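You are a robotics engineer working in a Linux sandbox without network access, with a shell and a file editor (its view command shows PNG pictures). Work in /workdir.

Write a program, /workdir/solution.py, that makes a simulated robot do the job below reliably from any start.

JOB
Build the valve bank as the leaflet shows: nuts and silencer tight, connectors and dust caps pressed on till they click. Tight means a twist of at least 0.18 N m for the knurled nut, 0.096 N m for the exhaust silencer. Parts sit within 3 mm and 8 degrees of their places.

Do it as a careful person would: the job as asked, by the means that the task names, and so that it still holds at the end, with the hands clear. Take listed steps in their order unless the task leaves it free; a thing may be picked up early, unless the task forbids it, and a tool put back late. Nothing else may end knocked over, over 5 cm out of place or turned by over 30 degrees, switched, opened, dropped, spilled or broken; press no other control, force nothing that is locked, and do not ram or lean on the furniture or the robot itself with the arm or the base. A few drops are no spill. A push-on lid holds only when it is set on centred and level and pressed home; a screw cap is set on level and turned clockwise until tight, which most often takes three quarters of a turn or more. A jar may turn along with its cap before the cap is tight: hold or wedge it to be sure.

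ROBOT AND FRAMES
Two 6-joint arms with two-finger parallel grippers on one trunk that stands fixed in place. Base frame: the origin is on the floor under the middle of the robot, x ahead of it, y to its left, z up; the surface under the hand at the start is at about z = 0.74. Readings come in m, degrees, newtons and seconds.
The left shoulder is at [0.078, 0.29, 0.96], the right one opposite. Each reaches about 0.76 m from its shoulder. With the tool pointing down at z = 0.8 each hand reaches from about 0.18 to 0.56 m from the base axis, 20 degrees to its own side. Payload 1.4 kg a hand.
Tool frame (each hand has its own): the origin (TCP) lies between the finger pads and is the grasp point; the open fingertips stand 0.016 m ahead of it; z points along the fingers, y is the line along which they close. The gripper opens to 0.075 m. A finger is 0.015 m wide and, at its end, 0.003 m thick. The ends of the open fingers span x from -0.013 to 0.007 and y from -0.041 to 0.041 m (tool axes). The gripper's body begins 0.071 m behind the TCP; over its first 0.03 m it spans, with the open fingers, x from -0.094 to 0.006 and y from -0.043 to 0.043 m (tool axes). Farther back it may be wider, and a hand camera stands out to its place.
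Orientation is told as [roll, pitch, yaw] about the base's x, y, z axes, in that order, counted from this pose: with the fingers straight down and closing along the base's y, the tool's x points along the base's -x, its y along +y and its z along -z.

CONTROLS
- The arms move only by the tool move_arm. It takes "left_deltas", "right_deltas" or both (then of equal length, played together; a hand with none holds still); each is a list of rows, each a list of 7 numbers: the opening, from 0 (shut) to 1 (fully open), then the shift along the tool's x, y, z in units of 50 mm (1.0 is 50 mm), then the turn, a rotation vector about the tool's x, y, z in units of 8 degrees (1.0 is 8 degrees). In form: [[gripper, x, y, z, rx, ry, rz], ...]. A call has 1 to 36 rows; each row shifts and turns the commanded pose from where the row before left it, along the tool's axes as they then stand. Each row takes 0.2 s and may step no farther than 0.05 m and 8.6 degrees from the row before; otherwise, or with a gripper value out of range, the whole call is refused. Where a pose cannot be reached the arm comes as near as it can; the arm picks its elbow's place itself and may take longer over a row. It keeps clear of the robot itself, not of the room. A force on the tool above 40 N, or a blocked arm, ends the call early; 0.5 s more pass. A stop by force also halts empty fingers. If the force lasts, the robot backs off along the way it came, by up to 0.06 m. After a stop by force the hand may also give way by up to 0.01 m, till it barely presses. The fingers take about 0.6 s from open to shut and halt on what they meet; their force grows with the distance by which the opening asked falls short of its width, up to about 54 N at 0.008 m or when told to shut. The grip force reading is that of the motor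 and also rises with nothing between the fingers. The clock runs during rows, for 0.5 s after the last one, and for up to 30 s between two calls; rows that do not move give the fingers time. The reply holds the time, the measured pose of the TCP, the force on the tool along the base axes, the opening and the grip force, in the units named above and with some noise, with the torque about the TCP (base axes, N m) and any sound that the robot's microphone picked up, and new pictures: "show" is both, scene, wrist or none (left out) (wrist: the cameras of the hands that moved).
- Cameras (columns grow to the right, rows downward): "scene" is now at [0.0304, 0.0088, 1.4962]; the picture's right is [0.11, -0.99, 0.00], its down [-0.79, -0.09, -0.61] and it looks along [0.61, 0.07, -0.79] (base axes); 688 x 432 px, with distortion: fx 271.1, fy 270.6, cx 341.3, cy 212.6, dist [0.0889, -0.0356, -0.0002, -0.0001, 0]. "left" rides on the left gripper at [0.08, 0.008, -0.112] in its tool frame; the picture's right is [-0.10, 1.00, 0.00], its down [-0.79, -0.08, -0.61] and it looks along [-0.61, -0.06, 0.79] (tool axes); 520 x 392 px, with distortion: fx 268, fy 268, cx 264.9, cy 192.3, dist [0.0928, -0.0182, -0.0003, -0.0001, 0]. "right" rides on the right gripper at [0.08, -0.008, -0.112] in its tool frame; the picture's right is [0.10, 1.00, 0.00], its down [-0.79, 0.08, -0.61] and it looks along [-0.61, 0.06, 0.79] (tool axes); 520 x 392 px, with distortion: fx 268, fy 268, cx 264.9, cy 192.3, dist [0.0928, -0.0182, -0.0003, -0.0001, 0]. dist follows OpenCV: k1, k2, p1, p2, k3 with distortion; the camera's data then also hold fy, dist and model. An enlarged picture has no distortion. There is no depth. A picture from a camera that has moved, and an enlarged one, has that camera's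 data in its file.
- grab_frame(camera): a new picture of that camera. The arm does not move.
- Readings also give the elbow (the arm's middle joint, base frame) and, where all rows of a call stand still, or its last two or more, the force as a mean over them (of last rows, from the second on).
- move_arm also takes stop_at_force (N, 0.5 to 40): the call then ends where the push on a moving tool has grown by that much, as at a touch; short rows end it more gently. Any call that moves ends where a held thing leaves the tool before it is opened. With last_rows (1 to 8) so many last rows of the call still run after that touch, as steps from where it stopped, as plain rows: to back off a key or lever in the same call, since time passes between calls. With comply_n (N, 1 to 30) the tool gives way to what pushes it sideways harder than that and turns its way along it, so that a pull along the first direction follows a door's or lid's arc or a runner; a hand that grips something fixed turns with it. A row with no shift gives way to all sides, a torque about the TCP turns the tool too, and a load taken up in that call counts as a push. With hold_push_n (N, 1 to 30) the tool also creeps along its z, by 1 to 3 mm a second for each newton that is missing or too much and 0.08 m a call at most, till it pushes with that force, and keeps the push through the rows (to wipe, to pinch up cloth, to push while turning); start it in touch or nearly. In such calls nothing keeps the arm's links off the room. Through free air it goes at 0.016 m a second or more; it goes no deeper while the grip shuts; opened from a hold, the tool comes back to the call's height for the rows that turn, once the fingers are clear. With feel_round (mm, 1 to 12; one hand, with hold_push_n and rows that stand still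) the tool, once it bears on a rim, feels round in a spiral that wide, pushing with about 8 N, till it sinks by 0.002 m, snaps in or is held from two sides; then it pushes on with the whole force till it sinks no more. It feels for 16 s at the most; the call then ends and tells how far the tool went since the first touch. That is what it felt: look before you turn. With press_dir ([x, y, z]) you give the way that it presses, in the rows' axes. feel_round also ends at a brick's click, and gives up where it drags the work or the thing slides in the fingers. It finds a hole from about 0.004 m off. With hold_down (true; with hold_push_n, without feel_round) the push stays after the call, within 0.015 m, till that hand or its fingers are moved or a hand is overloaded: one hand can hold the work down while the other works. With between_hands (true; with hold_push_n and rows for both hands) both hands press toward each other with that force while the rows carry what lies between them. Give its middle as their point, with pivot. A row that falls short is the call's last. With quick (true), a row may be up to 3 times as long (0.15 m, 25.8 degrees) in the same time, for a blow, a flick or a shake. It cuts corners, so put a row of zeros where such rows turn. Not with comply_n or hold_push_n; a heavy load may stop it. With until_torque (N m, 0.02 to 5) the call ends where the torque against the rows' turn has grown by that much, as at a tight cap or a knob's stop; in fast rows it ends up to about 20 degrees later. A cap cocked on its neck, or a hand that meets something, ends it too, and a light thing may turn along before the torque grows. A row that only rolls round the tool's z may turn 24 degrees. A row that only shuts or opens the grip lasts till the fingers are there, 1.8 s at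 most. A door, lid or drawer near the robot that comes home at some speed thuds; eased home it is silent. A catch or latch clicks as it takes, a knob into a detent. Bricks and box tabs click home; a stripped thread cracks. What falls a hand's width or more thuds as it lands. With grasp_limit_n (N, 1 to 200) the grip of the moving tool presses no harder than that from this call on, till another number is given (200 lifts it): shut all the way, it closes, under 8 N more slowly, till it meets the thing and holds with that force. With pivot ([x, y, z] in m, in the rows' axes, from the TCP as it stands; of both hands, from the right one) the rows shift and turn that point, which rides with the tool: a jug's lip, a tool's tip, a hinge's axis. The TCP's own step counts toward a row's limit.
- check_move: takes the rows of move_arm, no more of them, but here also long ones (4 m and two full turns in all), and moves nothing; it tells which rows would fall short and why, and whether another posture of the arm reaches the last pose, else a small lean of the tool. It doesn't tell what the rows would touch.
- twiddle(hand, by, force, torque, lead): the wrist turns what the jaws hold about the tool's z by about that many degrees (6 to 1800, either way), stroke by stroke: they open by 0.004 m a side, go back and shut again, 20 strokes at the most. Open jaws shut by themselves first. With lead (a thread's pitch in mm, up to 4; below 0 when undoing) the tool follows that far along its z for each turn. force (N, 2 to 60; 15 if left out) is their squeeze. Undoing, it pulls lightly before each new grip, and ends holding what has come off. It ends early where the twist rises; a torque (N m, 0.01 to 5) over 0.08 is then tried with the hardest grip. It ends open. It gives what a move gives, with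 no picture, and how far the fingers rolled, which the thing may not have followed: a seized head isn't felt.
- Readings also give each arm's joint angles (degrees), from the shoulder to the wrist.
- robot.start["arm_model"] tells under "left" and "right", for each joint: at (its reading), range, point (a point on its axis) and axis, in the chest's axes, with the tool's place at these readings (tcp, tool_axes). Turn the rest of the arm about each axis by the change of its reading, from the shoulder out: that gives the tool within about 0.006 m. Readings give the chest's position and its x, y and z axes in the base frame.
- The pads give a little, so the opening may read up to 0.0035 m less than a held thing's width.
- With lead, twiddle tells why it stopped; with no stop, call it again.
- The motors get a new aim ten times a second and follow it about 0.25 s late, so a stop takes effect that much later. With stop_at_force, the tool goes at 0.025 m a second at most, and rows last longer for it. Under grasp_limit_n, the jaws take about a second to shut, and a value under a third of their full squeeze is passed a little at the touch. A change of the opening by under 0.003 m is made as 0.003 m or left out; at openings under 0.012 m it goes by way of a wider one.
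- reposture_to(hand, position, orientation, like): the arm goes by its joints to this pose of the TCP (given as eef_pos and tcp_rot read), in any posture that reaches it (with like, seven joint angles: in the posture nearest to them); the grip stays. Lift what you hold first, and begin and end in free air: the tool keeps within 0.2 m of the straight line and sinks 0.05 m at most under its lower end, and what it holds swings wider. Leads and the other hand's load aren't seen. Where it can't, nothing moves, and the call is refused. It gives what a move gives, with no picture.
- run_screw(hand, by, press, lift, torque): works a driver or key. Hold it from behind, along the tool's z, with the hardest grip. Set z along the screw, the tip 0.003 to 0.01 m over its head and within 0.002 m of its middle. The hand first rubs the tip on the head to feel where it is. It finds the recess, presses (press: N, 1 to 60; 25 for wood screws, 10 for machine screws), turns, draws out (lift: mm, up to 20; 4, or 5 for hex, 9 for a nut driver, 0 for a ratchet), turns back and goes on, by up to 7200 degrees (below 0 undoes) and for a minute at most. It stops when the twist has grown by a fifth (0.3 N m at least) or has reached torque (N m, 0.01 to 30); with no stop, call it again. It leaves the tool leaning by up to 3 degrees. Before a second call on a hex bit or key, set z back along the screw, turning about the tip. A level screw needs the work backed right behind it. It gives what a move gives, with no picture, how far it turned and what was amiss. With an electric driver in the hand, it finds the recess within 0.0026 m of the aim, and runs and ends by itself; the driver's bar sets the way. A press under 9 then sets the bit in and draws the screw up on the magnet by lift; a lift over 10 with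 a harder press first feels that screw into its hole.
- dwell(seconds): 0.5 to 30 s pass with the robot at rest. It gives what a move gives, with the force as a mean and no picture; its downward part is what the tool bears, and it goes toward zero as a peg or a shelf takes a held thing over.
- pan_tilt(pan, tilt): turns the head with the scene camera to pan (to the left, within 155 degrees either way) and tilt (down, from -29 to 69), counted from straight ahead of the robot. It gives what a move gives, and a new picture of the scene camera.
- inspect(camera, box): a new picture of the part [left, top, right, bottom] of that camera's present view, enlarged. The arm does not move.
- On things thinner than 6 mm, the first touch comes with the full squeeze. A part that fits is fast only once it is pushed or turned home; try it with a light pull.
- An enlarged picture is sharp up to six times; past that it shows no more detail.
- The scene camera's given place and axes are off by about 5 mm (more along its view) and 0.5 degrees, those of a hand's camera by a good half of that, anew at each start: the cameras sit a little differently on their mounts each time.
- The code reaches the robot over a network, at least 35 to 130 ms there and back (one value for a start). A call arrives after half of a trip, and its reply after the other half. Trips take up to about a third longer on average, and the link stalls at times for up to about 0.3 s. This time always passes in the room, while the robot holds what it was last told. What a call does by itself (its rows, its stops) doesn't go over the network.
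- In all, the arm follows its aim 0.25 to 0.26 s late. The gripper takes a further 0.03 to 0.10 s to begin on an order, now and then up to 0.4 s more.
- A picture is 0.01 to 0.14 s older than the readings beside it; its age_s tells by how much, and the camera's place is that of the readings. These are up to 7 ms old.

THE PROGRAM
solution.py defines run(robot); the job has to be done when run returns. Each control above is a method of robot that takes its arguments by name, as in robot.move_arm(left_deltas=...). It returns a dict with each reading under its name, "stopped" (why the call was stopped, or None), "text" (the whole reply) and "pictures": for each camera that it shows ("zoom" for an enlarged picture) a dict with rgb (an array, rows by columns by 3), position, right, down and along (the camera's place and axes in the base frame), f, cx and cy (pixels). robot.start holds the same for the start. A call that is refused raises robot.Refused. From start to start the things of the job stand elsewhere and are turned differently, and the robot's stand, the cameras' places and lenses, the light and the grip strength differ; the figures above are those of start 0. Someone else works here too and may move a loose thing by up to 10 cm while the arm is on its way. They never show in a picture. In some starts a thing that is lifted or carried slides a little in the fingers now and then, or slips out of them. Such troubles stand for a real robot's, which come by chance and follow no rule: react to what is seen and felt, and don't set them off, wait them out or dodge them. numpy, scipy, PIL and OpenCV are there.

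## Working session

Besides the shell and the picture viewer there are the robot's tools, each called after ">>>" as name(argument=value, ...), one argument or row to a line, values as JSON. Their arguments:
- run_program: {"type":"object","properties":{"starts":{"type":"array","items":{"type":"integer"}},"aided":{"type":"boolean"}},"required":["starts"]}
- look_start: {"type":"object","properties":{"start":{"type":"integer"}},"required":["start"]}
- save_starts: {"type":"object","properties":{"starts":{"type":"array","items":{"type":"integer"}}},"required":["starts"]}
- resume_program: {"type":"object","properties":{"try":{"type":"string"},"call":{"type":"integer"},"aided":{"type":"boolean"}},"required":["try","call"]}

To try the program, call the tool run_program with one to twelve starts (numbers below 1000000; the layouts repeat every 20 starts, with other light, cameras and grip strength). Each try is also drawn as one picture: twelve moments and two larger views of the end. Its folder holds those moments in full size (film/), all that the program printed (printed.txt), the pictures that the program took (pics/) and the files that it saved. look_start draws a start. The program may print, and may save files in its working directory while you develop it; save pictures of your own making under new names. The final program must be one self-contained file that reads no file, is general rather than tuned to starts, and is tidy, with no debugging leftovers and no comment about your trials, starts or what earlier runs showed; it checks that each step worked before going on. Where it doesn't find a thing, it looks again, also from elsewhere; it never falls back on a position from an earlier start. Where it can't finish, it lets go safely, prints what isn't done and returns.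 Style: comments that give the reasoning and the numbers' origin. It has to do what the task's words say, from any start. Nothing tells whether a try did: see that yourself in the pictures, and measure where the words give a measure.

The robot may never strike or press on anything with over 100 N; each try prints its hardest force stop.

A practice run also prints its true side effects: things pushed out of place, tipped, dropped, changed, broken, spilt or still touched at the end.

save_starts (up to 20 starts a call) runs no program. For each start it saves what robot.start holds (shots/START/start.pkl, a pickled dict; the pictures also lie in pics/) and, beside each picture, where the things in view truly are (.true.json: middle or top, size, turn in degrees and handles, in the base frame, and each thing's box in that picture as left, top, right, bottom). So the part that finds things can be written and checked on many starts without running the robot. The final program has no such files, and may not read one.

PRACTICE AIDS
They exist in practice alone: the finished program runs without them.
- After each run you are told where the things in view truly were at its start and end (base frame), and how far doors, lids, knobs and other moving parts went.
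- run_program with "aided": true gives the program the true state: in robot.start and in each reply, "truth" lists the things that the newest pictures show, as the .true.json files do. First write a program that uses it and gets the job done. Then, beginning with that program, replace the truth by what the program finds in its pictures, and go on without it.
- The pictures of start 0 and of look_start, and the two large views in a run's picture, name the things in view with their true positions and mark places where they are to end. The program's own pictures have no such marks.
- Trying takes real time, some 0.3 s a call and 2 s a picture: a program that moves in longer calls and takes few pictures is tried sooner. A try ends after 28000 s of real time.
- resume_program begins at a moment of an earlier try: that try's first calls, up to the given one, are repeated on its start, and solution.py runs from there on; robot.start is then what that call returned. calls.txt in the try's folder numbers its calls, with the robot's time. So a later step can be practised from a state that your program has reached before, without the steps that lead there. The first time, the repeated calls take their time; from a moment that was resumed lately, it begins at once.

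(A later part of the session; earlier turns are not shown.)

```bash
cd /workdir && wc -l src/*.py solution.py && cat exp10.py && cat dbg.py && cat build.py
```

```text
    11 src/00_head.py
    80 src/10_geom.py
   127 src/20_shape.py
    97 src/30_models.py
   195 src/40_fit.py
   170 src/45_find.py
   309 src/50_hand.py
    70 src/55_plan.py
   418 src/60_job.py
  1547 solution.py
  3024 total
def overturn(job,step,hand):
    kind=step.kind;seat=job.seat_of(step);tilt,first,last=best_stroke(hand,kind,seat,kind.width+14,job.obstacles())
    yaw=30+(wrapped(yaw_of(step.at)-30,60) if kind.period else 0);axis=pose(seat[:3,3]);at=spun(axis,yaw);hold=grasp(kind,tilt);hand.opening=kind.width+14
    hand.move(aloft(hand,hand.tool),aloft(hand,at@hold),raised(at@hold,30));hand.renew_aim();job.look_at_bank(hand)
    hand.move(at@hold,step=10);hand.settle(at@hold,1,1);hand.grip(0,grasp_limit_n=200);hand.load=Part(kind,inverse(hand.tool)@at)
    try:
        for y in np.arange(yaw-3,yaw-50,-3):
            a=hand.reading_for(job.tool_for(hand,spun(axis,y),0));hand.send(hand.between(hand.aim,a,10)+[a]);log('   over %.0f twist %.2f w %.1f'%(y,hand.twist(axis[:3,3]),hand.width),hand.sounds)
    except Mishap as e: log(e)
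    job.release(hand,30)
def run(robot):
    robot=Tap(robot);job=Job(robot);job.prepare();checkpoint('start',robot,job)
    for step in job.steps:
        log('====',step.name,'[%d]'%robot.n,max(h.reply['clock'] for h in job.hands))
        job.fit(step);checkpoint(step.name.replace(' ','_'),robot,job)
    job.hands[1].sounds.clear()
    overturn(job,job.steps[0],job.hands[1]);overturn(job,job.steps[15],job.hands[1])
    job.park(*job.hands)
# ---- development logging
import pickle as _pk, time as _time, copy as _copy
np.set_printoptions(suppress=True,precision=2,linewidth=200)
_LOG=open('log.txt','w')
def log(*a):
    print(*a,file=_LOG,flush=True)
def g6(v): return np.round(np.asarray(v)*[1,1,1,57.3,57.3,57.3],2)
def extra(r):
    keep=[l for l in r['text'].split('\n') if not any(l.startswith(k) for k in('clock','left_','right_','chest','head pan')) and 'allow a turn' not in l]
    return ' | '.join(keep)
class Tap:
    def __init__(s,robot,n=0):
        s.r=robot;s.n=n;s.start=robot.start;s.Refused=robot.Refused;s.pics=0;s.rec=open('calls.pkl','wb')
    def __getattr__(s,name):
        f=getattr(s.r,name)
        def call(**k):
            s.n+=1;r=f(**k)
            if r.get('pictures'): s.pics+=1
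            _pk.dump((s.n,name,k,{a:b for a,b in r.items() if a!='pictures'}),s.rec);s.rec.flush()
            if name not in('inspect','grab_frame','pan_tilt'):
                e=extra(r)
                if e.strip(' |'): log('   [%d]'%s.n,e[:300])
            return r
        return call
_AIMS=open('aims.pkl','wb')
_send=Hand.send
def _logged(self,aims,*a,**k):
    try: _send(self,aims,*a,**k)
    finally: _pk.dump((self.robot.n,self.side,aims[-1],self.read,self.joints,self.force,self.torque,self.width,self.tool),_AIMS);_AIMS.flush()
Hand.send=_logged
def checkpoint(name,robot,objs):
    class P(_pk.Pickler):
        def persistent_id(s,o):
            if o is robot: return 'robot'
            if isinstance(o,type) and globals().get(o.__name__) is o: return 'cls:'+o.__name__
            if isinstance(o,Kind): return 'kind:'+o.name
            if callable(o) and hasattr(o,'__name__') and globals().get(o.__name__) is o: return 'cls:'+o.__name__
    P(open('ck_%s.pkl'%name,'wb')).dump((robot.n,objs));open('cks.txt','a').write('%s %d\n'%(name,robot.n))
def restore(run,name,robot):
    class U(_pk.Unpickler):
        def persistent_load(s,i): return robot if i=='robot' else [k for k in KINDS if k.name==i[5:]][0] if i[:5]=='kind:' else globals()[i[4:]]
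    import glob
    robot.n,objs=U(open(glob.glob('/workdir/runs/%s*/ck_%s.pkl'%(run,name))[0],'rb')).load()
    return objs
"""build.py -> final solution (lines ending in #D dropped); build.py dbg.py exp.py -> development build"""
import sys,glob
s=''.join(open(f).read().rstrip()+'\n\n\n' for f in sorted(glob.glob('/workdir/src/*.py'))).rstrip()+'\n'
if len(sys.argv)==1: s=''.join(l for l in s.splitlines(True) if not l.rstrip().endswith('#D'))
for f in sys.argv[1:]: s+='\n\n'+open(f).read()
open('/workdir/solution.py','w').write(s)
compile(s,'solution.py','exec')
```

```bash
cd /workdir && cat src/60_job.py
```

```text
# ---------------------------------------------------------------- the job

class Step:
    """One part to be fitted. Heights are those of the part over its seat."""

    def __init__(self, name, kind, seat, gates, inside, let_go=0.0, torque=None, click=False, on=None):
        self.name, self.kind = name, kind
        self.seat = seat                # in the frame of the bank, or of the base's part
        self.base = None
        self.gates = gates              # where it meets an edge on its way down, the highest first
        self.inside = inside            # below this it has passed them all
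        self.let_go = let_go
        self.torque, self.click = torque, click
        self.on = on                    # the step that has to be done first
        self.at = None                  # its pose in the room, once it is fitted


def leaflet():
    """The steps in the leaflet's order, each row from the left."""
    def row(name, kinds, x, z, gates, inside, below=(None,) * 3, **more):
        return [Step(f"{side} {name}", kind, pose((x, y, z)), gates, inside, on=on, **more)
                for side, y, kind, on in zip(("left", "middle", "right"), STATIONS, kinds, below)]

    shoulder = 58.7         # where the tube widens under its thread
    silencer = Step("silencer", SILENCER, pose((*EXHAUST, 0)), [8], 6.0, torque=0.22)
    caps = row("dust cap", [CAP] * 3, NIPPLE_X, 5, [NIPPLE_TOP - 5], 4.5, click=True)
    # The spacer slides the last 12 mm by itself: lower down, the coil's guide pins are in the fingers' way.
    spacers = row("spacer", [SPACER] * 3, 0, 0, [TUBE_TOP, shoulder], 14, let_go=12)
    coils = row("coil", COILS, 0, 9, [TUBE_TOP - 9, shoulder - 9], 2.0, spacers)
    rings = row("seal ring", [RING] * 3, 0, 51, [TUBE_TOP - 51, shoulder - 51], 2.0, coils)
    nuts = row("nut", [NUT] * 3, 0, 59, [TUBE_TOP - 59], 9.0, rings, torque=0.34)
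    connectors = row("connector", [CONNECTOR] * 3, 0, 0, [14, 4.8], 9.0, nuts, click=True)
    for connector, base in zip(connectors, coils):      # a coil has some play between its pins
        connector.base, connector.seat = base, pose((PLUG_X, 0, PLUG_Z))
    return [silencer, *caps, *spacers, *coils, *rings, *nuts, *connectors]


class Job:
    def __init__(self, robot):
        self.robot = robot
        self.hands = [Hand(robot, side) for side in ("left", "right")]
        self.steps = leaflet()
        self.loose = []
        self.acquainted = set()

    # ---- knowing the room

    def prepare(self):
        self.park(*self.hands)
        self.head = Head(self.robot)
        self.bank = self.head.find_bank()
        if self.bank is None:
            raise Mishap("the manifold is not in sight")
        self.loose = self.head.survey(KINDS)
        log("bank", self.bank[:3, 3], *["%s %s %.0f;" % (p.kind.name, p.at[:2, 3].round(), yaw_of(p.at)) for p in self.loose])  #D

    def park(self, *hands):
        """Hands up and out to the sides, where they hide nothing from the head."""
        for hand in hands:
            home = pose((260, math.copysign(460, hand.chain.points[0, 1]), 1003), TOOL_DOWN)
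            if np.linalg.norm(gap(hand.tool, home)[:3]) > 60:
                hand.move(aloft(hand, hand.tool), home, step=45)

    def built(self, without=None):
        """The bank with what has been fitted to it."""
        shape = bank_shape(1.5)
        for done in self.steps:
            if done.at is not None and done is not without:
                shape.add(done.kind.rough, inverse(self.bank) @ done.at)
        return shape

    def obstacles(self, without=None):
        things = [(self.built(), self.bank)] + [(part.kind.rough, part.at) for part in self.loose if part is not without]
        return np.vstack([carry(at, shape.edges(np.array([-500.0, 0, 500]))[0]) for shape, at in things])

    def look_at_bank(self, hand, others=()):
        """Correct the hand's pose by a picture of the bank; others are things that may hide it."""
        before = hand.tool  #D
        seen = hand.sight(hand.picture(), self.built(), self.bank, others=others, least=0.42)
        log("  bank p%d" % self.robot.pics, seen is not None, round(hand.last_fit.share, 2), hand.last_fit.count, g6(gap(before, hand.tool)))  #D
        return seen is not None

    def acquaint(self, hand):
        """Before a hand first works, learn how its camera sits and how far its readings are off."""
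        side = np.sign(hand.chain.points[0, 1])
        views = [((430, 130 * side, 930), -25 * side, 10), ((470, 0, 900), -35 * side, 30), ((470, 60 * side, 890), 15 * side, 15)]
        hand.opening = FULL_OPENING
        sightings = 0
        for number, (place, yaw, tilt) in enumerate(views):
            hand.move(pose(place, hand_rot(yaw, tilt)), step=45)
            if number == 0:
                share = hand.calibrate()
                log("calibrate", hand.side, share, g6(gap(inverse(hand.nominal_mount), inverse(hand.mount))))  #D
            sightings += self.look_at_bank(hand)
        if sightings < 2:
            raise Mishap(f"the {hand.side} hand's camera doesn't find the manifold")
        own = [part for part in self.loose if part.at[1, 3] * side > 0]
        if own:
            board = pose((*np.mean([part.at[:2, 3] for part in own], axis=0), MAT_Z))
            shape = Shape()
            for part in own:
                shape.add(part.kind.rough, inverse(board) @ part.at)
            for yaw, tilt in ((-15 * side, 10), (20 * side, 30)):
                hand.move(pose(board[:3, 3] + (-25, 0, 150), hand_rot(yaw, tilt)), step=45)
                before = hand.tool  #D
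                seen = hand.sight(hand.picture(), shape, board, np.linalg.inv(spread((6, 6, 0.7), (0.2, 0.2, 0.7))), least=0.42)
                log("  board p%d" % self.robot.pics, round(hand.last_fit.share, 2), hand.last_fit.count, g6(gap(before, hand.tool)), seen is not None and g6(gap(board, seen)))  #D
        self.acquainted.add(hand.side)

    # ---- choosing

    def seat_of(self, step):
        return (step.base.at if step.base else self.bank) @ step.seat

    def choose(self, step, parts):
        """The easiest way to do a step with one of these parts: (hand, part, tilt, the part's pose, the seat's)."""
        kind, seat = step.kind, self.seat_of(step)
        best = (math.inf,)
        for part in parts:
            obstacles = self.obstacles(without=part)
            for hand in self.hands:
                if part.at[1, 3] * np.sign(hand.chain.points[0, 1]) < -130:
                    continue
                heading = math.degrees(math.atan2(*(part.at[:2, 3] - hand.chain.points[0, :2])[::-1]))
                for tilt in TILTS:
                    cost = 0.15 * tilt + 0.01 * part.at[0, 3]      # steep views are better; take the near parts first
                    if cost < best[0]:
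                        more, at = best_variant(hand, kind, part.at, tilt, kind.height + 15, kind.width + 16, obstacles, heading)
                        cost += more
                    if cost < best[0]:
                        above = raised(seat, step.let_go)
                        more, to = best_variant(hand, kind, above, tilt, CLEAR_Z + 12 - above[2, 3], kind.width + 10,
                                                obstacles, 30 if step.torque else 0)
                        best = min(best, (cost + more, hand, part, tilt, at, raised(to, -step.let_go)), key=lambda entry: entry[0])
        if best[0] == math.inf:
            raise Mishap(f"no {kind.name} can be taken so that it reaches its seat")
        log("choose %.1f" % best[0], best[1].side, best[2].at[:2, 3].round(), "tilt", best[3], "yaws %.0f %.0f" % (yaw_of(best[4]), yaw_of(best[5])))  #D
        return best[1:]

    # ---- taking a part

    def look_at_part(self, hand, kind, at, error, span):
        """The pose of a part that stands within about error mm of at, or None."""
        doubt = np.linalg.inv(spread((error, error, 0.5), (0.2, 0.2, error if kind.period else 0.01)))
        picture = hand.picture(carry(at, kind.middle), span)
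        seen = hand.sight(picture, kind.shape, at, doubt, least=0.6)
        log("  part p%d" % self.robot.pics, round(hand.last_fit.share, 2), hand.last_fit.count, seen is not None and g6(gap(at, seen)))  #D
        return seen

    def pick(self, hand, part, at, tilt):
        kind, hold = part.kind, grasp(part.kind, tilt)
        hand.opening = kind.width + 16
        over = kind.height - kind.hold[2] + 12
        hand.move(aloft(hand, hand.tool), aloft(hand, at @ hold), raised(at @ hold, over), step=40)
        hand.renew_aim()
        at = self.look_at_part(hand, kind, at, 6, kind.width + 80)
        if at is not None:
            hand.move(raised(at @ hold, over), raised(at @ hold, 4), step=15)
            at = self.look_at_part(hand, kind, at, 1.5, kind.width + 45)
        if at is None:
            raise Mishap(f"the {kind.name} is not where it was")
        hand.move(at @ hold)
        settled = hand.settle(at @ hold, 1.0, 0.9)
        log("  settle", settled, carry(at @ hold, FINGERTIP) - carry(hand.tool, FINGERTIP))  #D
        held = Part(kind, inverse(hand.tool) @ at)
        hand.grip(0, grasp_limit_n=kind.squeeze)
        hand.load = held
        self.loose.remove(part)
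        self.feel_load(hand)
        hand.move(raised(hand.tool, 12), raised(hand.tool, 25), step=10)
        self.look_at_load(hand)

    def feel_load(self, hand):
        # The pads give by up to 3.5 mm; a hexagon held across its corners is 2.8 mm wider.
        if not -4 < hand.width - hand.load.kind.width < 3.5:
            name, hand.load = hand.load.kind.name, None
            raise Mishap(f"the {name} is not in the fingers")

    def look_at_load(self, hand):
        """Measure how the part lies in the fingers. Returns the picture."""
        self.feel_load(hand)
        kind, guess = hand.load.kind, hand.mount @ hand.load.at
        picture = hand.picture(carry(hand.camera @ guess, kind.middle), kind.width + 45)
        doubt = np.linalg.inv(spread(2, (4, 4, 4 if kind.period else 0.01), guess[:3, :3]))
        fit = search_shape(picture, kind.shape, guess, doubt, hand.blockers(load=False))
        log("  load p%d" % self.robot.pics, round(fit.share, 2), fit.count, g6(gap(hand.camera @ guess, hand.camera @ fit.at)), "w %.1f" % hand.width)  #D
        if fit.share < 0.55:
            raise Mishap(f"the {kind.name} lies askew in the fingers")
        hand.load.at = inverse(hand.mount) @ fit.at
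        return picture

    # ---- setting it on

    @staticmethod
    def tool_for(hand, seat, height):
        return raised(seat, height) @ inverse(hand.load.at)

    @staticmethod
    def offset(hand, seat):
        """Where the held part is from its seat, along the room's axes."""
        return (hand.tool @ hand.load.at)[:3, 3] - seat[:3, 3]

    def bring(self, hand, step, seat):
        over = self.tool_for(hand, seat, max(step.gates[0] + 12, step.kind.stand + CLEAR_Z + 10 - seat[2, 3]))
        hand.move(aloft(hand, hand.tool), aloft(hand, over), over, step=35)
        self.look_at_bank(hand)

    def line_up(self, hand, step, seat):
        """Look from close over the seat. Returns the seat, which for a connector goes by how its coil stands."""
        hand.move(self.tool_for(hand, seat, step.gates[0] + 10), step=20)
        if not self.look_at_bank(hand):
            raise Mishap("the bank is not seen from over the seat")
        if step.base:
            self.measure_again(hand, step.base)
            seat = self.seat_of(step)
        self.look_at_load(hand)
        return seat

    def lower(self, hand, step, seat):
        """Lower the part past its gates, steering it along the seat's axis. False if it stays caught.

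        A load pulls the arm up to 6 mm aside, and the joints stick and slip; the trim takes that out.
        """
        foot = hand.load.at[:3, 3]
        trim, push, stalls, waits = np.zeros(3), 0.0, 0, 0
        last = self.offset(hand, seat)[2]
        height = last + gap(hand.read, hand.aim)[2]
        for _ in range(50):
            *aside, z = self.offset(hand, seat)
            log("    z%.1f push %.1f" % (height, push), self.offset(hand, seat), trim[:2], hand.force)  #D
            if z < step.inside:
                return True
            # Once it is on the tube or in the hole, these guide it.
            guided = z < step.gates[0] - 3
            trim[:2] = np.clip(trim[:2] - (0.2 if guided else 0.65) * np.array(aside), -10, 10)
            stalls = stalls + 1 if height < z - 4.4 and last - z < 0.3 else 0
            push = min(push + 0.7, 2.1) if stalls else max(push - 0.7, 0.0)
            waits += 1
            if guided or waits > 4 or math.hypot(*aside) < 0.9 + 0.5 * max(0.0, z - step.gates[0] - 3):
                free = min([z - gate for gate in step.gates if gate < z + 2] + [z - step.let_go + 3])
                stride = float(np.clip(free - 4, 1.5, 12))
                height, waits = max(height - stride, z - 3.5 - stride), min(waits, 3)
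            last = z
            aim = nudged(hand.reading_for(self.tool_for(hand, seat, height)), np.r_[trim, 0, 0, 0])
            aim = hand.leaning(aim, foot, push)
            hand.send(hand.between(hand.aim, aim, 5) + [aim])
            if stalls in (3, 5):
                self.wiggle(hand, stalls + 1)
            elif stalls > 6:
                break
        return False

    @staticmethod
    def wiggle(hand, radius):
        """Circle the aim. The joints' friction and give take up about half of the radius."""
        centre = hand.aim
        angles = np.linspace(0, 4 * np.pi, 17)
        radii = radius * np.minimum(1, np.minimum(angles, 4 * np.pi - angles) / np.pi)
        hand.send([nudged(centre, np.r_[r * math.cos(a), r * math.sin(a), 0, 0, 0, 0]) for r, a in zip(radii, angles)])
        log("    wiggle", radius)  #D

    def insert(self, hand, step, seat):
        for _ in range(3):
            seat = self.line_up(hand, step, seat)
            if self.lower(hand, step, seat):
                return seat
            self.feel_load(hand)
        raise Mishap(f"the {step.kind.name} doesn't go on")

    def press(self, hand, step, seat):
        """Push straight down, harder and harder, till it clicks. Push fits take up to about 25 N."""
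        hand.sounds.clear()
        hand.grip(0, grasp_limit_n=step.kind.squeeze * 1.7)
        start = hand.read
        for force in range(4, 34, 3):
            aim = hand.leaning(hand.read, hand.load.at[:3, 3], force)
            hand.send(hand.between(hand.aim, aim, 8, 3) + [aim] * 2)
            log("    press", force, self.offset(hand, seat), hand.force, hand.sounds, "w %.1f" % hand.width)  #D
            if hand.sounds:
                break
        self.relax(hand)
        return bool(hand.sounds)

    @staticmethod
    def relax(hand):
        """Take the aim back to where the hand is, so that it doesn't spring when it lets go."""
        for _ in range(2):
            if np.linalg.norm(gap(hand.aim, hand.read) * (1, 1, 1, 200, 200, 200)) > 5:
                hand.send(hand.between(hand.aim, hand.read, 15, 4) + [hand.read])

    def release(self, hand, rise):
        self.relax(hand)
        kind, hand.load = hand.load.kind, None
        hand.grip(kind.width + 10)
        hand.move(raised(hand.tool, rise / 3), raised(hand.tool, rise), step=12)

    def look_at_fitted(self, hand, step, at, doubt):
        """The pose of the step's part, which should be at at, within doubt mm of height; None if it isn't there."""
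        kind, back = step.kind, inverse(hand.camera)
        picture = hand.picture(carry(at, kind.middle), kind.width + 50)
        covariance = np.linalg.inv(spread((0.6, 0.6, doubt), (2, 2, 8 if kind.period else 0.01), back[:3, :3]))
        blockers = hand.blockers() + [(self.built(without=step), back @ self.bank, -0.3)]
        fit = search_shape(picture, kind.shape, inverse(hand.camera) @ at, covariance, blockers)
        seen = inverse(self.seat_of(step)) @ hand.camera @ fit.at  #D
        log("  fitted p%d" % self.robot.pics, step.name, round(fit.share, 2), fit.count, seen[:3, 3], "lean %.1f yaw %.1f" % (lean_of(seen), yaw_of(seen)))  #D
        return hand.camera @ fit.at if fit.share > 0.5 and fit.count > 30 else None

    def measure_again(self, hand, step):
        seen = self.look_at_fitted(hand, step, step.at, 0.5)
        step.at = step.at if seen is None else seen

    # ---- one step

    def fit(self, step):
        kind = step.kind
        hand, part, tilt, at, seat = self.choose(step, [part for part in self.loose if part.kind is kind])
        self.park(*[other for other in self.hands if other is not hand])
        if hand.side not in self.acquainted:
            self.acquaint(hand)
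        self.pick(hand, part, at, tilt)
        self.bring(hand, step, seat)
        seat = self.insert(hand, step, seat)
        checkpoint(step.name.replace(" ", "_") + "_in", self.robot, (self, hand, step, seat))  #D
        self.finish(hand, step, seat)

    def finish(self, hand, step, seat):
        kind = step.kind
        if step.torque:
            self.screw(hand, step, seat)
        elif step.click and not self.press(hand, step, seat):
            raise Mishap(f"the {kind.name} doesn't click")
        if hand.load:
            seat = pose(seat[:3, 3], yawed(yaw_of(hand.tool @ hand.load.at))) if step.torque else seat
        self.release(hand, 22)
        self.look_at_bank(hand, [(kind.rough, seat)])
        seen = self.look_at_fitted(hand, step, seat, 3.0)
        if seen is None or seen[2, 3] - seat[2, 3] > 1.5 or lean_of(seen) > 5:
            log("NOT SEATED")  #D
            seen = seat  #D
        step.at = seen if kind in COILS else pose(seat[:3, 3], yawed(yaw_of(seen)))
        if kind is NUT:                     # the nut has pulled the coil upright
            self.measure_again(hand, step.on.on)

    # ---- screwing

    def screw(self, hand, step, seat):
        """Turn the held part clockwise, stroke by stroke, till it takes the step's torque."""
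        kind = step.kind
        opening = kind.width + 14
        tilt, first, last = best_stroke(hand, kind, seat, opening, self.obstacles())
        if kind.period:                     # whole sixths of a turn bring the fingers back onto flats
            first = last + (first - last + 10) // kind.period * kind.period
        log("  stroke", tilt, first, last)  #D
        hold, axis = raised(grasp(kind, tilt), kind.height / 10 if kind is NUT else 0.5), pose(seat[:3, 3])
        height = self.offset(hand, seat)[2]
        yaw = yaw_of(hand.tool @ hand.load.at)
        end = max(last, yaw - 100)
        while end < yaw and hand.slack(self.tool_for(hand, spun(axis, end), height)) < 10:
            end += 10
        idle = []
        for stroke in range(40):
            reached, tight = self.stroke(hand, step, axis, yaw, end, height, idle)
            if tight:
                return
            height = max(height - kind.pitch * (yaw - reached) / 360, 0.0)
            self.relax(hand)
            hand.load = None
            hand.grip(opening)
            hand.move(*[spun(raised(axis, height), a) @ hold for a in np.linspace(reached, first, 2 + int(abs(first - reached) / 8))[1:]])
            yaw = first
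            if stroke % 4 == 0 or height < 2.2:
                hand.renew_aim()
                at = spun(raised(axis, height), reached)
                self.look_at_bank(hand, [(kind.rough, at)])
                seen = self.look_at_fitted(hand, step, at, 1.5)
                if seen is None:
                    raise Mishap(f"the {kind.name} is not on its thread")
                height, reached = seen[2, 3] - axis[2, 3], yaw_of(seen)
            if kind.period:
                yaw += wrapped(reached - first + 15, kind.period) - 15
            at = spun(raised(axis, height), yaw)
            if abs(yaw - first) > 3:
                hand.move(at @ hold)
            settled = hand.settle(at @ hold, 1.5, 1.8, 4)
            log("   settle", settled, "[%d]" % self.robot.n, carry(at @ hold, FINGERTIP) - carry(hand.tool, FINGERTIP))  #D
            hand.grip(0, grasp_limit_n=kind.squeeze)
            hand.load, end = Part(kind, inverse(hand.tool) @ at), last
            self.feel_load(hand)
            checkpoint(step.name.replace(" ", "_") + "_s%d" % stroke, self.robot, (self, hand, step, seat, axis, yaw, end, height, idle))  #D
        raise Mishap(f"the {kind.name} doesn't get tight")

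    def stroke(self, hand, step, axis, yaw, end, height, idle):
        """Turn the held part from yaw to end. Returns the yaw reached and whether it is tight.

        The torque grows by 0.04 N m a degree once the part is home. The light grip of the long turns
        slips at about the torque that is wanted; the last of it is given with a firm one, in small steps.
        """
        twist, firm = 0.0, False
        while yaw > end + 1:
            snug = twist > 0.12
            if snug and not firm:
                hand.grip(0, grasp_limit_n=45)
                firm = True
            way = min(yaw - end, 2.5 if snug else 8 if firm else 20 if height < 1.2 else 180)
            z = self.offset(hand, axis)[2]
            aims = [hand.leaning(hand.reading_for(self.tool_for(hand, spun(axis, a), z)), hand.load.at[:3, 3], 2.0)
                    for a in np.linspace(yaw, yaw - way, 1 + math.ceil(way / 7.8))[1:]]
            hand.send(hand.between(hand.aim, aims[0], 10) + aims[1:] + aims[-1:])
            yaw -= way
            # The joints' own friction shows in the torque; it is what the free turns took.
            if height > 2.5:
                idle.append(hand.twist(axis[:3, 3]))
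            twist = hand.twist(axis[:3, 3]) - (np.median(idle) if idle else 0.1)
            lag = np.degrees(hand.chain.solve(hand.aim, hand.joints)[0] - hand.joints)  #D
            log("     %.0f" % yaw, self.offset(hand, axis), "tz %.2f raw %.2f twist %.2f" % (hand.torque[2], hand.twist(axis[:3, 3]), twist), "lag", lag[3:], hand.force, "w %.1f" % hand.width)  #D
            if twist > step.torque and firm:
                return yaw, True
        return yaw, False
```

```bash
cd /workdir && cat src/50_hand.py
```

```text
# ---------------------------------------------------------------- an arm and its hand

class Mishap(Exception):
    """A step went wrong in a way that another try may mend."""


def skew(v):
    return np.array([[0, -v[2], v[1]], [v[2], 0, -v[0]], [-v[1], v[0], 0]])


def hand_rot(yaw, tilt):
    """Tool axes with the fingers leaning outward by tilt degrees, in the direction yaw."""
    return yawed(yaw) @ turn((0, -math.radians(tilt), 0)) @ TOOL_DOWN


class Chain:
    """The arm's kinematics, from robot.start["arm_model"]; the third entry there is no joint."""

    JOINTS = [0, 1, 3, 4, 5, 6]

    def __init__(self, model, chest):
        self.home = np.radians(model["at"])[self.JOINTS]
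        self.limits = np.radians(model["range"])[self.JOINTS]
        self.points = carry(chest, 1000 * np.array(model["point"])[self.JOINTS])
        self.axes = unit(np.array(model["axis"])[self.JOINTS]) @ chest[:3, :3].T
        self.tool = chest @ pose(1000 * np.array(model["tcp"]), tidy_rot(np.array(model["tool_axes"]).T))

    def forward(self, q):
        """The tool's pose and its Jacobian."""
        frame, points, axes = np.eye(4), [], []
        for point, axis, angle in zip(self.points, self.axes, q - self.home):
            points.append(carry(frame, point))
            axes.append(frame[:3, :3] @ axis)
            rot = turn(axis * angle)
            frame = frame @ pose(point - rot @ point, rot)
        tool = frame @ self.tool
        return tool, np.vstack([np.cross(axes, tool[:3, 3] - np.array(points)).T, np.transpose(axes)])

    def solve(self, target, q):
        """Joint angles for a tool pose, from a first guess, and the mm by which they miss it."""
        scale = np.array([1, 1, 1, 200, 200, 200.0])
        for _ in range(40):
            tool, jacobian = self.forward(q)
            miss, jacobian = scale * gap(tool, target), scale[:, None] * jacobian
            if np.linalg.norm(miss) < 0.02:
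                break
            step = np.linalg.solve(jacobian.T @ jacobian + 10 * np.eye(6), jacobian.T @ miss)
            q = np.clip(q + step * min(1, 0.3 / np.abs(step).max()), *self.limits.T)
        return q, float(np.linalg.norm(miss))

    def slack(self, target, q):
        """Degrees left before the elbow is straight or a wrist joint is at its end; below 0 out of reach."""
        q, miss = self.solve(target, q)
        q = np.degrees(q)
        return -miss if miss > 0.5 else min(q[2] - 12, 2 * (88 - abs(q[3])), 2 * (88 - abs(q[4] - 90)), 118 - abs(q[5]))


class PoseError:
    """Kalman filter for the step from the tool's read pose to its true one, fed by the hand's pictures.

    The step is linear in: an offset of each joint, an offset of the whole arm, the sag of the three
    pitch joints, the play in the base joint, a smooth rest (random waves over the joint angles) and
    a passing rest that is forgotten as the arm moves on. The sizes are those seen when the hands'
    cameras were located on the bank from a few dozen poses.
    """

    PLAY = math.radians(0.14)
    PASSING = np.array([0.5, 0.5, 0.6, 0.002, 0.002, 0.0015])

    def __init__(self, chain):
        self.chain = chain
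        random = np.random.default_rng(0)
        self.waves = random.normal(size=(24, 6)) / 0.6
        self.phases = random.uniform(0, 2 * np.pi, 24)
        self.state = np.zeros(6 + 6 + 4 + 3 + 1 + 6 * 24)
        self.covariance = np.eye(len(self.state))
        self.state[19] = 2.5                # the play is scaled so that its usual size is 2.5 deviations
        self.joints, self.play = chain.home, 0.0

    def play_at(self, q):
        """The base joint's link lags its motor: -1 to 1 across the play."""
        return float(np.clip(self.play - (q[0] - self.joints[0]) / self.PLAY, -1, 1))

    def kept(self, q):
        return math.exp(-np.abs(q - self.joints).max() / math.radians(25))

    def features(self, q):
        tool, jacobian = self.chain.forward(q)
        arm = tool[:3, 3] - (490, 0, BLOCK_Z)
        whole = np.c_[np.eye(6, 3) * 5, np.r_[np.cross(UP, arm), UP] * 0.01]
        lever = np.abs(jacobian[2, 1:4]) / (450, 250, 150)      # the load's lever on each pitch joint
        waves = np.cos(self.waves @ q + self.phases) / math.sqrt(12)
        return np.c_[np.diag(self.PASSING) * self.kept(q), jacobian * math.radians(2.2), whole,
                     jacobian[:, 1:4] * lever * math.radians(1.0), jacobian[:, 0] * self.play_at(q) * self.PLAY / 2.5,
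                     np.kron(waves, np.diag([1, 1, 1, 0.002, 0.002, 0.002]))]

    def at(self, q):
        return self.features(q) @ self.state

    def moved(self, q, forget=0.0):
        kept = self.kept(q) * (1 - forget)
        self.state[:6] *= kept
        self.covariance[:6] *= kept
        self.covariance[:, :6] *= kept
        self.covariance[:6, :6] += (1 - kept ** 2) * np.eye(6)
        self.play, self.joints = self.play_at(q), q

    def learn(self, link, before, after, step):
        """Take in a fit that moved link @ state by step and shrank its covariance from before to after."""
        gain = self.covariance @ link.T @ np.linalg.inv(before)
        self.state = self.state + gain @ step
        self.covariance = self.covariance - gain @ (before - after) @ gain.T


class Hand:
    """Moves are given as true poses of the tool; the pose error is taken off before they are sent."""

    # From pressing a fingertip on the block: the joints' stiffness (N mm per radian), and the
    # share of the way to the aim by which the readings run ahead of the links.
    STIFFNESS = np.array([80.0, 80, 80, 10, 10, 10]) * 1000
    FLEX = 0.09

    def __init__(self, robot, side):
        self.robot, self.side = robot, side
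        start = robot.start
        chest = pose(1000 * np.array(start["chest position"]), tidy_rot(np.array(start["chest axes"]).T))
        self.chain = Chain(start["arm_model"][side], chest)
        self.error = PoseError(self.chain)
        self.sounds = []
        self.take(start)
        self.aim = self.read
        self.opening = self.width
        self.load = None                    # the Part that the hand holds, in the tool's frame
        self.lens = Picture(start["pictures"][side])
        self.nominal_mount = inverse(self.lens.camera) @ self.read  # the tool in the camera's frame
        self.mount = self.nominal_mount

    # ---- readings

    def take(self, reply):
        key = self.side + "_"
        if key + "eef_pos" not in reply:
            return reply
        rot = Rotation.from_euler("xyz", reply[key + "tcp_rot"], degrees=True).as_matrix() @ TOOL_DOWN
        self.set_read(pose(1000 * np.array(reply[key + "eef_pos"]), rot))
        self.width = 1000 * reply[key + "grip_width"]
        self.force = np.array(reply[key + "contact_force"])
        self.torque = np.array(reply[key + "ft_torque"])
        self.stopped = reply["stopped"]
        self.rest = None
        self.reply = reply
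        return reply

    def set_read(self, read):
        self.read = read
        self.joints = self.chain.solve(read, self.error.joints)[0]
        self.error.moved(self.joints)

    @property
    def tool(self):
        return nudged(self.read, self.error.at(self.joints) - self.FLEX * gap(self.read, self.aim))

    @property
    def camera(self):
        return self.tool @ inverse(self.mount)

    def twist(self, point):
        """The torque (N m) that resists a clockwise turn about the vertical through a point of the room."""
        return self.torque[2] + np.cross(self.tool[:3, 3] - point, self.force)[2] / 1000

    def reading_for(self, target):
        q, read = self.joints, nudged(target, -self.error.at(self.joints))
        for _ in range(2):
            q = self.chain.solve(read, q)[0]
            read = nudged(target, -self.error.at(q))
        return read

    def slack(self, target):
        q = self.chain.solve(target, self.chain.home)[0]
        return self.chain.slack(nudged(target, -self.error.at(q)), q)

    def leaning(self, read, point, push, twist=0.0):
        """The aim at which a tool held at this reading bears down on a point with push (N) and twists it (N m)."""
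        q = self.chain.solve(read, self.joints)[0]
        tool, jacobian = self.chain.forward(q)
        force = -push * UP
        wrench = np.r_[force, np.cross(tool[:3, :3] @ point, force) + 1000 * twist * UP]
        return self.chain.forward(q + jacobian.T @ wrench / self.STIFFNESS)[0] if push or twist else read

    # ---- moving

    def rows_to(self, aims, openings=None):
        rows = []
        for k, aim in enumerate(aims):
            step = inverse(self.aim) @ aim
            opening = self.opening if openings is None else openings[k]
            rows.append([float(v) for v in (np.clip(opening / FULL_OPENING, 0, 1), *step[:3, 3] / 50,
                                            *np.degrees(turn_vector(step[:3, :3])) / 8)])
            self.aim = aim
        return rows

    def send(self, aims, openings=None, **options):
        """Play one row for each aim."""
        for first in range(0, len(aims), 36):
            rows = self.rows_to(aims[first:first + 36], openings and openings[first:first + 36])
            reply = self.take(self.robot.move_arm(**{self.side + "_deltas": rows}, **options))
            self.sounds += [reply["heard"]] if reply.get("heard") else []
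            if self.stopped or "out of reach" in reply["text"]:
                self.aim = self.read        # the robot's own aim starts again from about here
                raise Mishap(self.stopped or "a pose was out of reach")

    def renew_aim(self):
        """Set the robot's aim anew, in free air.

        Rows are steps from that aim, which can't be read. It is lost after a stop, and over some
        hundred calls it creeps millimetres away from the one reckoned here.
        """
        before = gap(self.read, self.aim)  #D
        angles = Rotation.from_matrix(self.aim[:3, :3] @ TOOL_DOWN).as_euler("xyz", degrees=True)
        try:
            self.take(self.robot.reposture_to(hand=self.side, position=(self.aim[:3, 3] / 1000).tolist(),
                                              orientation=angles.tolist(), like=list(self.reply[self.side + "_joint angles"])))
        except self.robot.Refused as refusal:
            log("  REFUSED renew", refusal)  #D
            pass                            # the old aim still serves; the next renewal mends it
        log("  renew", g6(before), g6(gap(self.read, self.aim)))  #D

    @staticmethod
    def between(a, b, step, degrees=8.0):
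        way = gap(a, b)
        count = max(1, math.ceil(np.linalg.norm(way[:3]) / step), math.ceil(np.degrees(np.linalg.norm(way[3:])) / degrees))
        return [nudged(a, way * k / count) for k in range(1, count + 1)]

    def move(self, *targets, step=30.0, **options):
        """Straight lines through the targets, easing into the last one."""
        aims = [self.aim]
        for target in targets:
            aims += self.between(aims[-1], self.reading_for(target), step)
        aims[-1:] = [nudged(aims[-2], share * gap(aims[-2], aims[-1])) for share in (0.6, 0.9, 1.0, 1.0)]
        self.send(aims[1:], **options)

    def settle(self, target, level=0.5, height=1.0, tries=8, point=FINGERTIP):
        """Correct the aim until a point of the tool is within these mm of where the target has it."""
        for _ in range(tries + 1):
            miss = carry(target, point) - carry(self.tool, point)
            if math.hypot(*miss[:2]) < level and abs(miss[2]) < height:
                return True
            if _ < tries:
                aim = nudged(self.aim, 0.7 * gap(self.read, self.reading_for(target)))
                self.send(self.between(self.aim, aim, 10.0) + [aim])
        return False

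    def grip(self, opening, **options):
        self.opening = opening
        self.send([self.aim] * 2, **options)

    # ---- looking

    def picture(self, point=None, span=None):
        """A picture of the hand's camera: the whole view, or span mm across round a point of the room."""
        if point is None:
            picture = Picture(self.take(self.robot.grab_frame(camera=self.side))["pictures"][self.side])
        else:
            box = self.lens.box_round(carry(inverse(self.camera), point), span)
            picture = Picture(self.take(self.robot.inspect(camera=self.side, box=box))["pictures"]["zoom"])
        # A picture comes without readings, but the camera's place in it tells how the arm has crept on.
        if self.rest is None:
            self.rest = inverse(picture.camera) @ self.read
        self.set_read(picture.camera @ self.rest)
        return picture

    def blockers(self, margin=1.0, load=True):
        out = [(gripper_solids(round(self.width)), self.mount, margin)]
        if self.load and load:
            out.append((self.load.kind.rough, self.mount @ self.load.at, margin))
        return out

    def calibrate(self):
        """Find where the camera sits on its mount, from the outline of the open fingers."""
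        pictures = [self.picture(), self.picture(carry(self.tool, (-5, 0, -8)), 130)]
        outline = finger_outline()
        start = pose(slide_onto(pictures[0], outline, self.nominal_mount, 8)[:3, 3], self.nominal_mount[:3, :3])
        fit = fit_shape(pictures, outline, start, self.nominal_mount, spread(2.5, 0.25), reaches=(8, 6, 4, 3, 2, 2))
        self.mount = fit.at
        return fit.share

    def sight(self, picture, shape, where, doubt=None, others=(), least=0.5):
        """Fit a shape that stands at about where (covariance doubt), learn from it, and return its pose.

        None if less than the least share of its edges is found.
        """
        camera = self.camera
        back = inverse(camera)
        prior = back @ where
        to_camera = np.kron(np.eye(2), back[:3, :3])
        lever = np.eye(6)
        lever[:3, 3:] = -skew(where[:3, 3] - self.read[:3, 3])
        link = -to_camera @ lever @ self.error.features(self.joints)
        own = np.linalg.inv(spread(0.1, 0.04)) + (0 if doubt is None else doubt)
        before = link @ self.error.covariance @ link.T + to_camera @ own @ to_camera.T
        blockers = self.blockers() + [(other, back @ at, 0.5) for other, at in others]
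        fit = search_shape(picture, shape, prior, before, blockers)
        self.last_fit = fit
        if fit.share < least or fit.count < 30:
            return None
        self.error.learn(link, before, fit.covariance, gap(prior, fit.at))
        return self.camera @ fit.at
```

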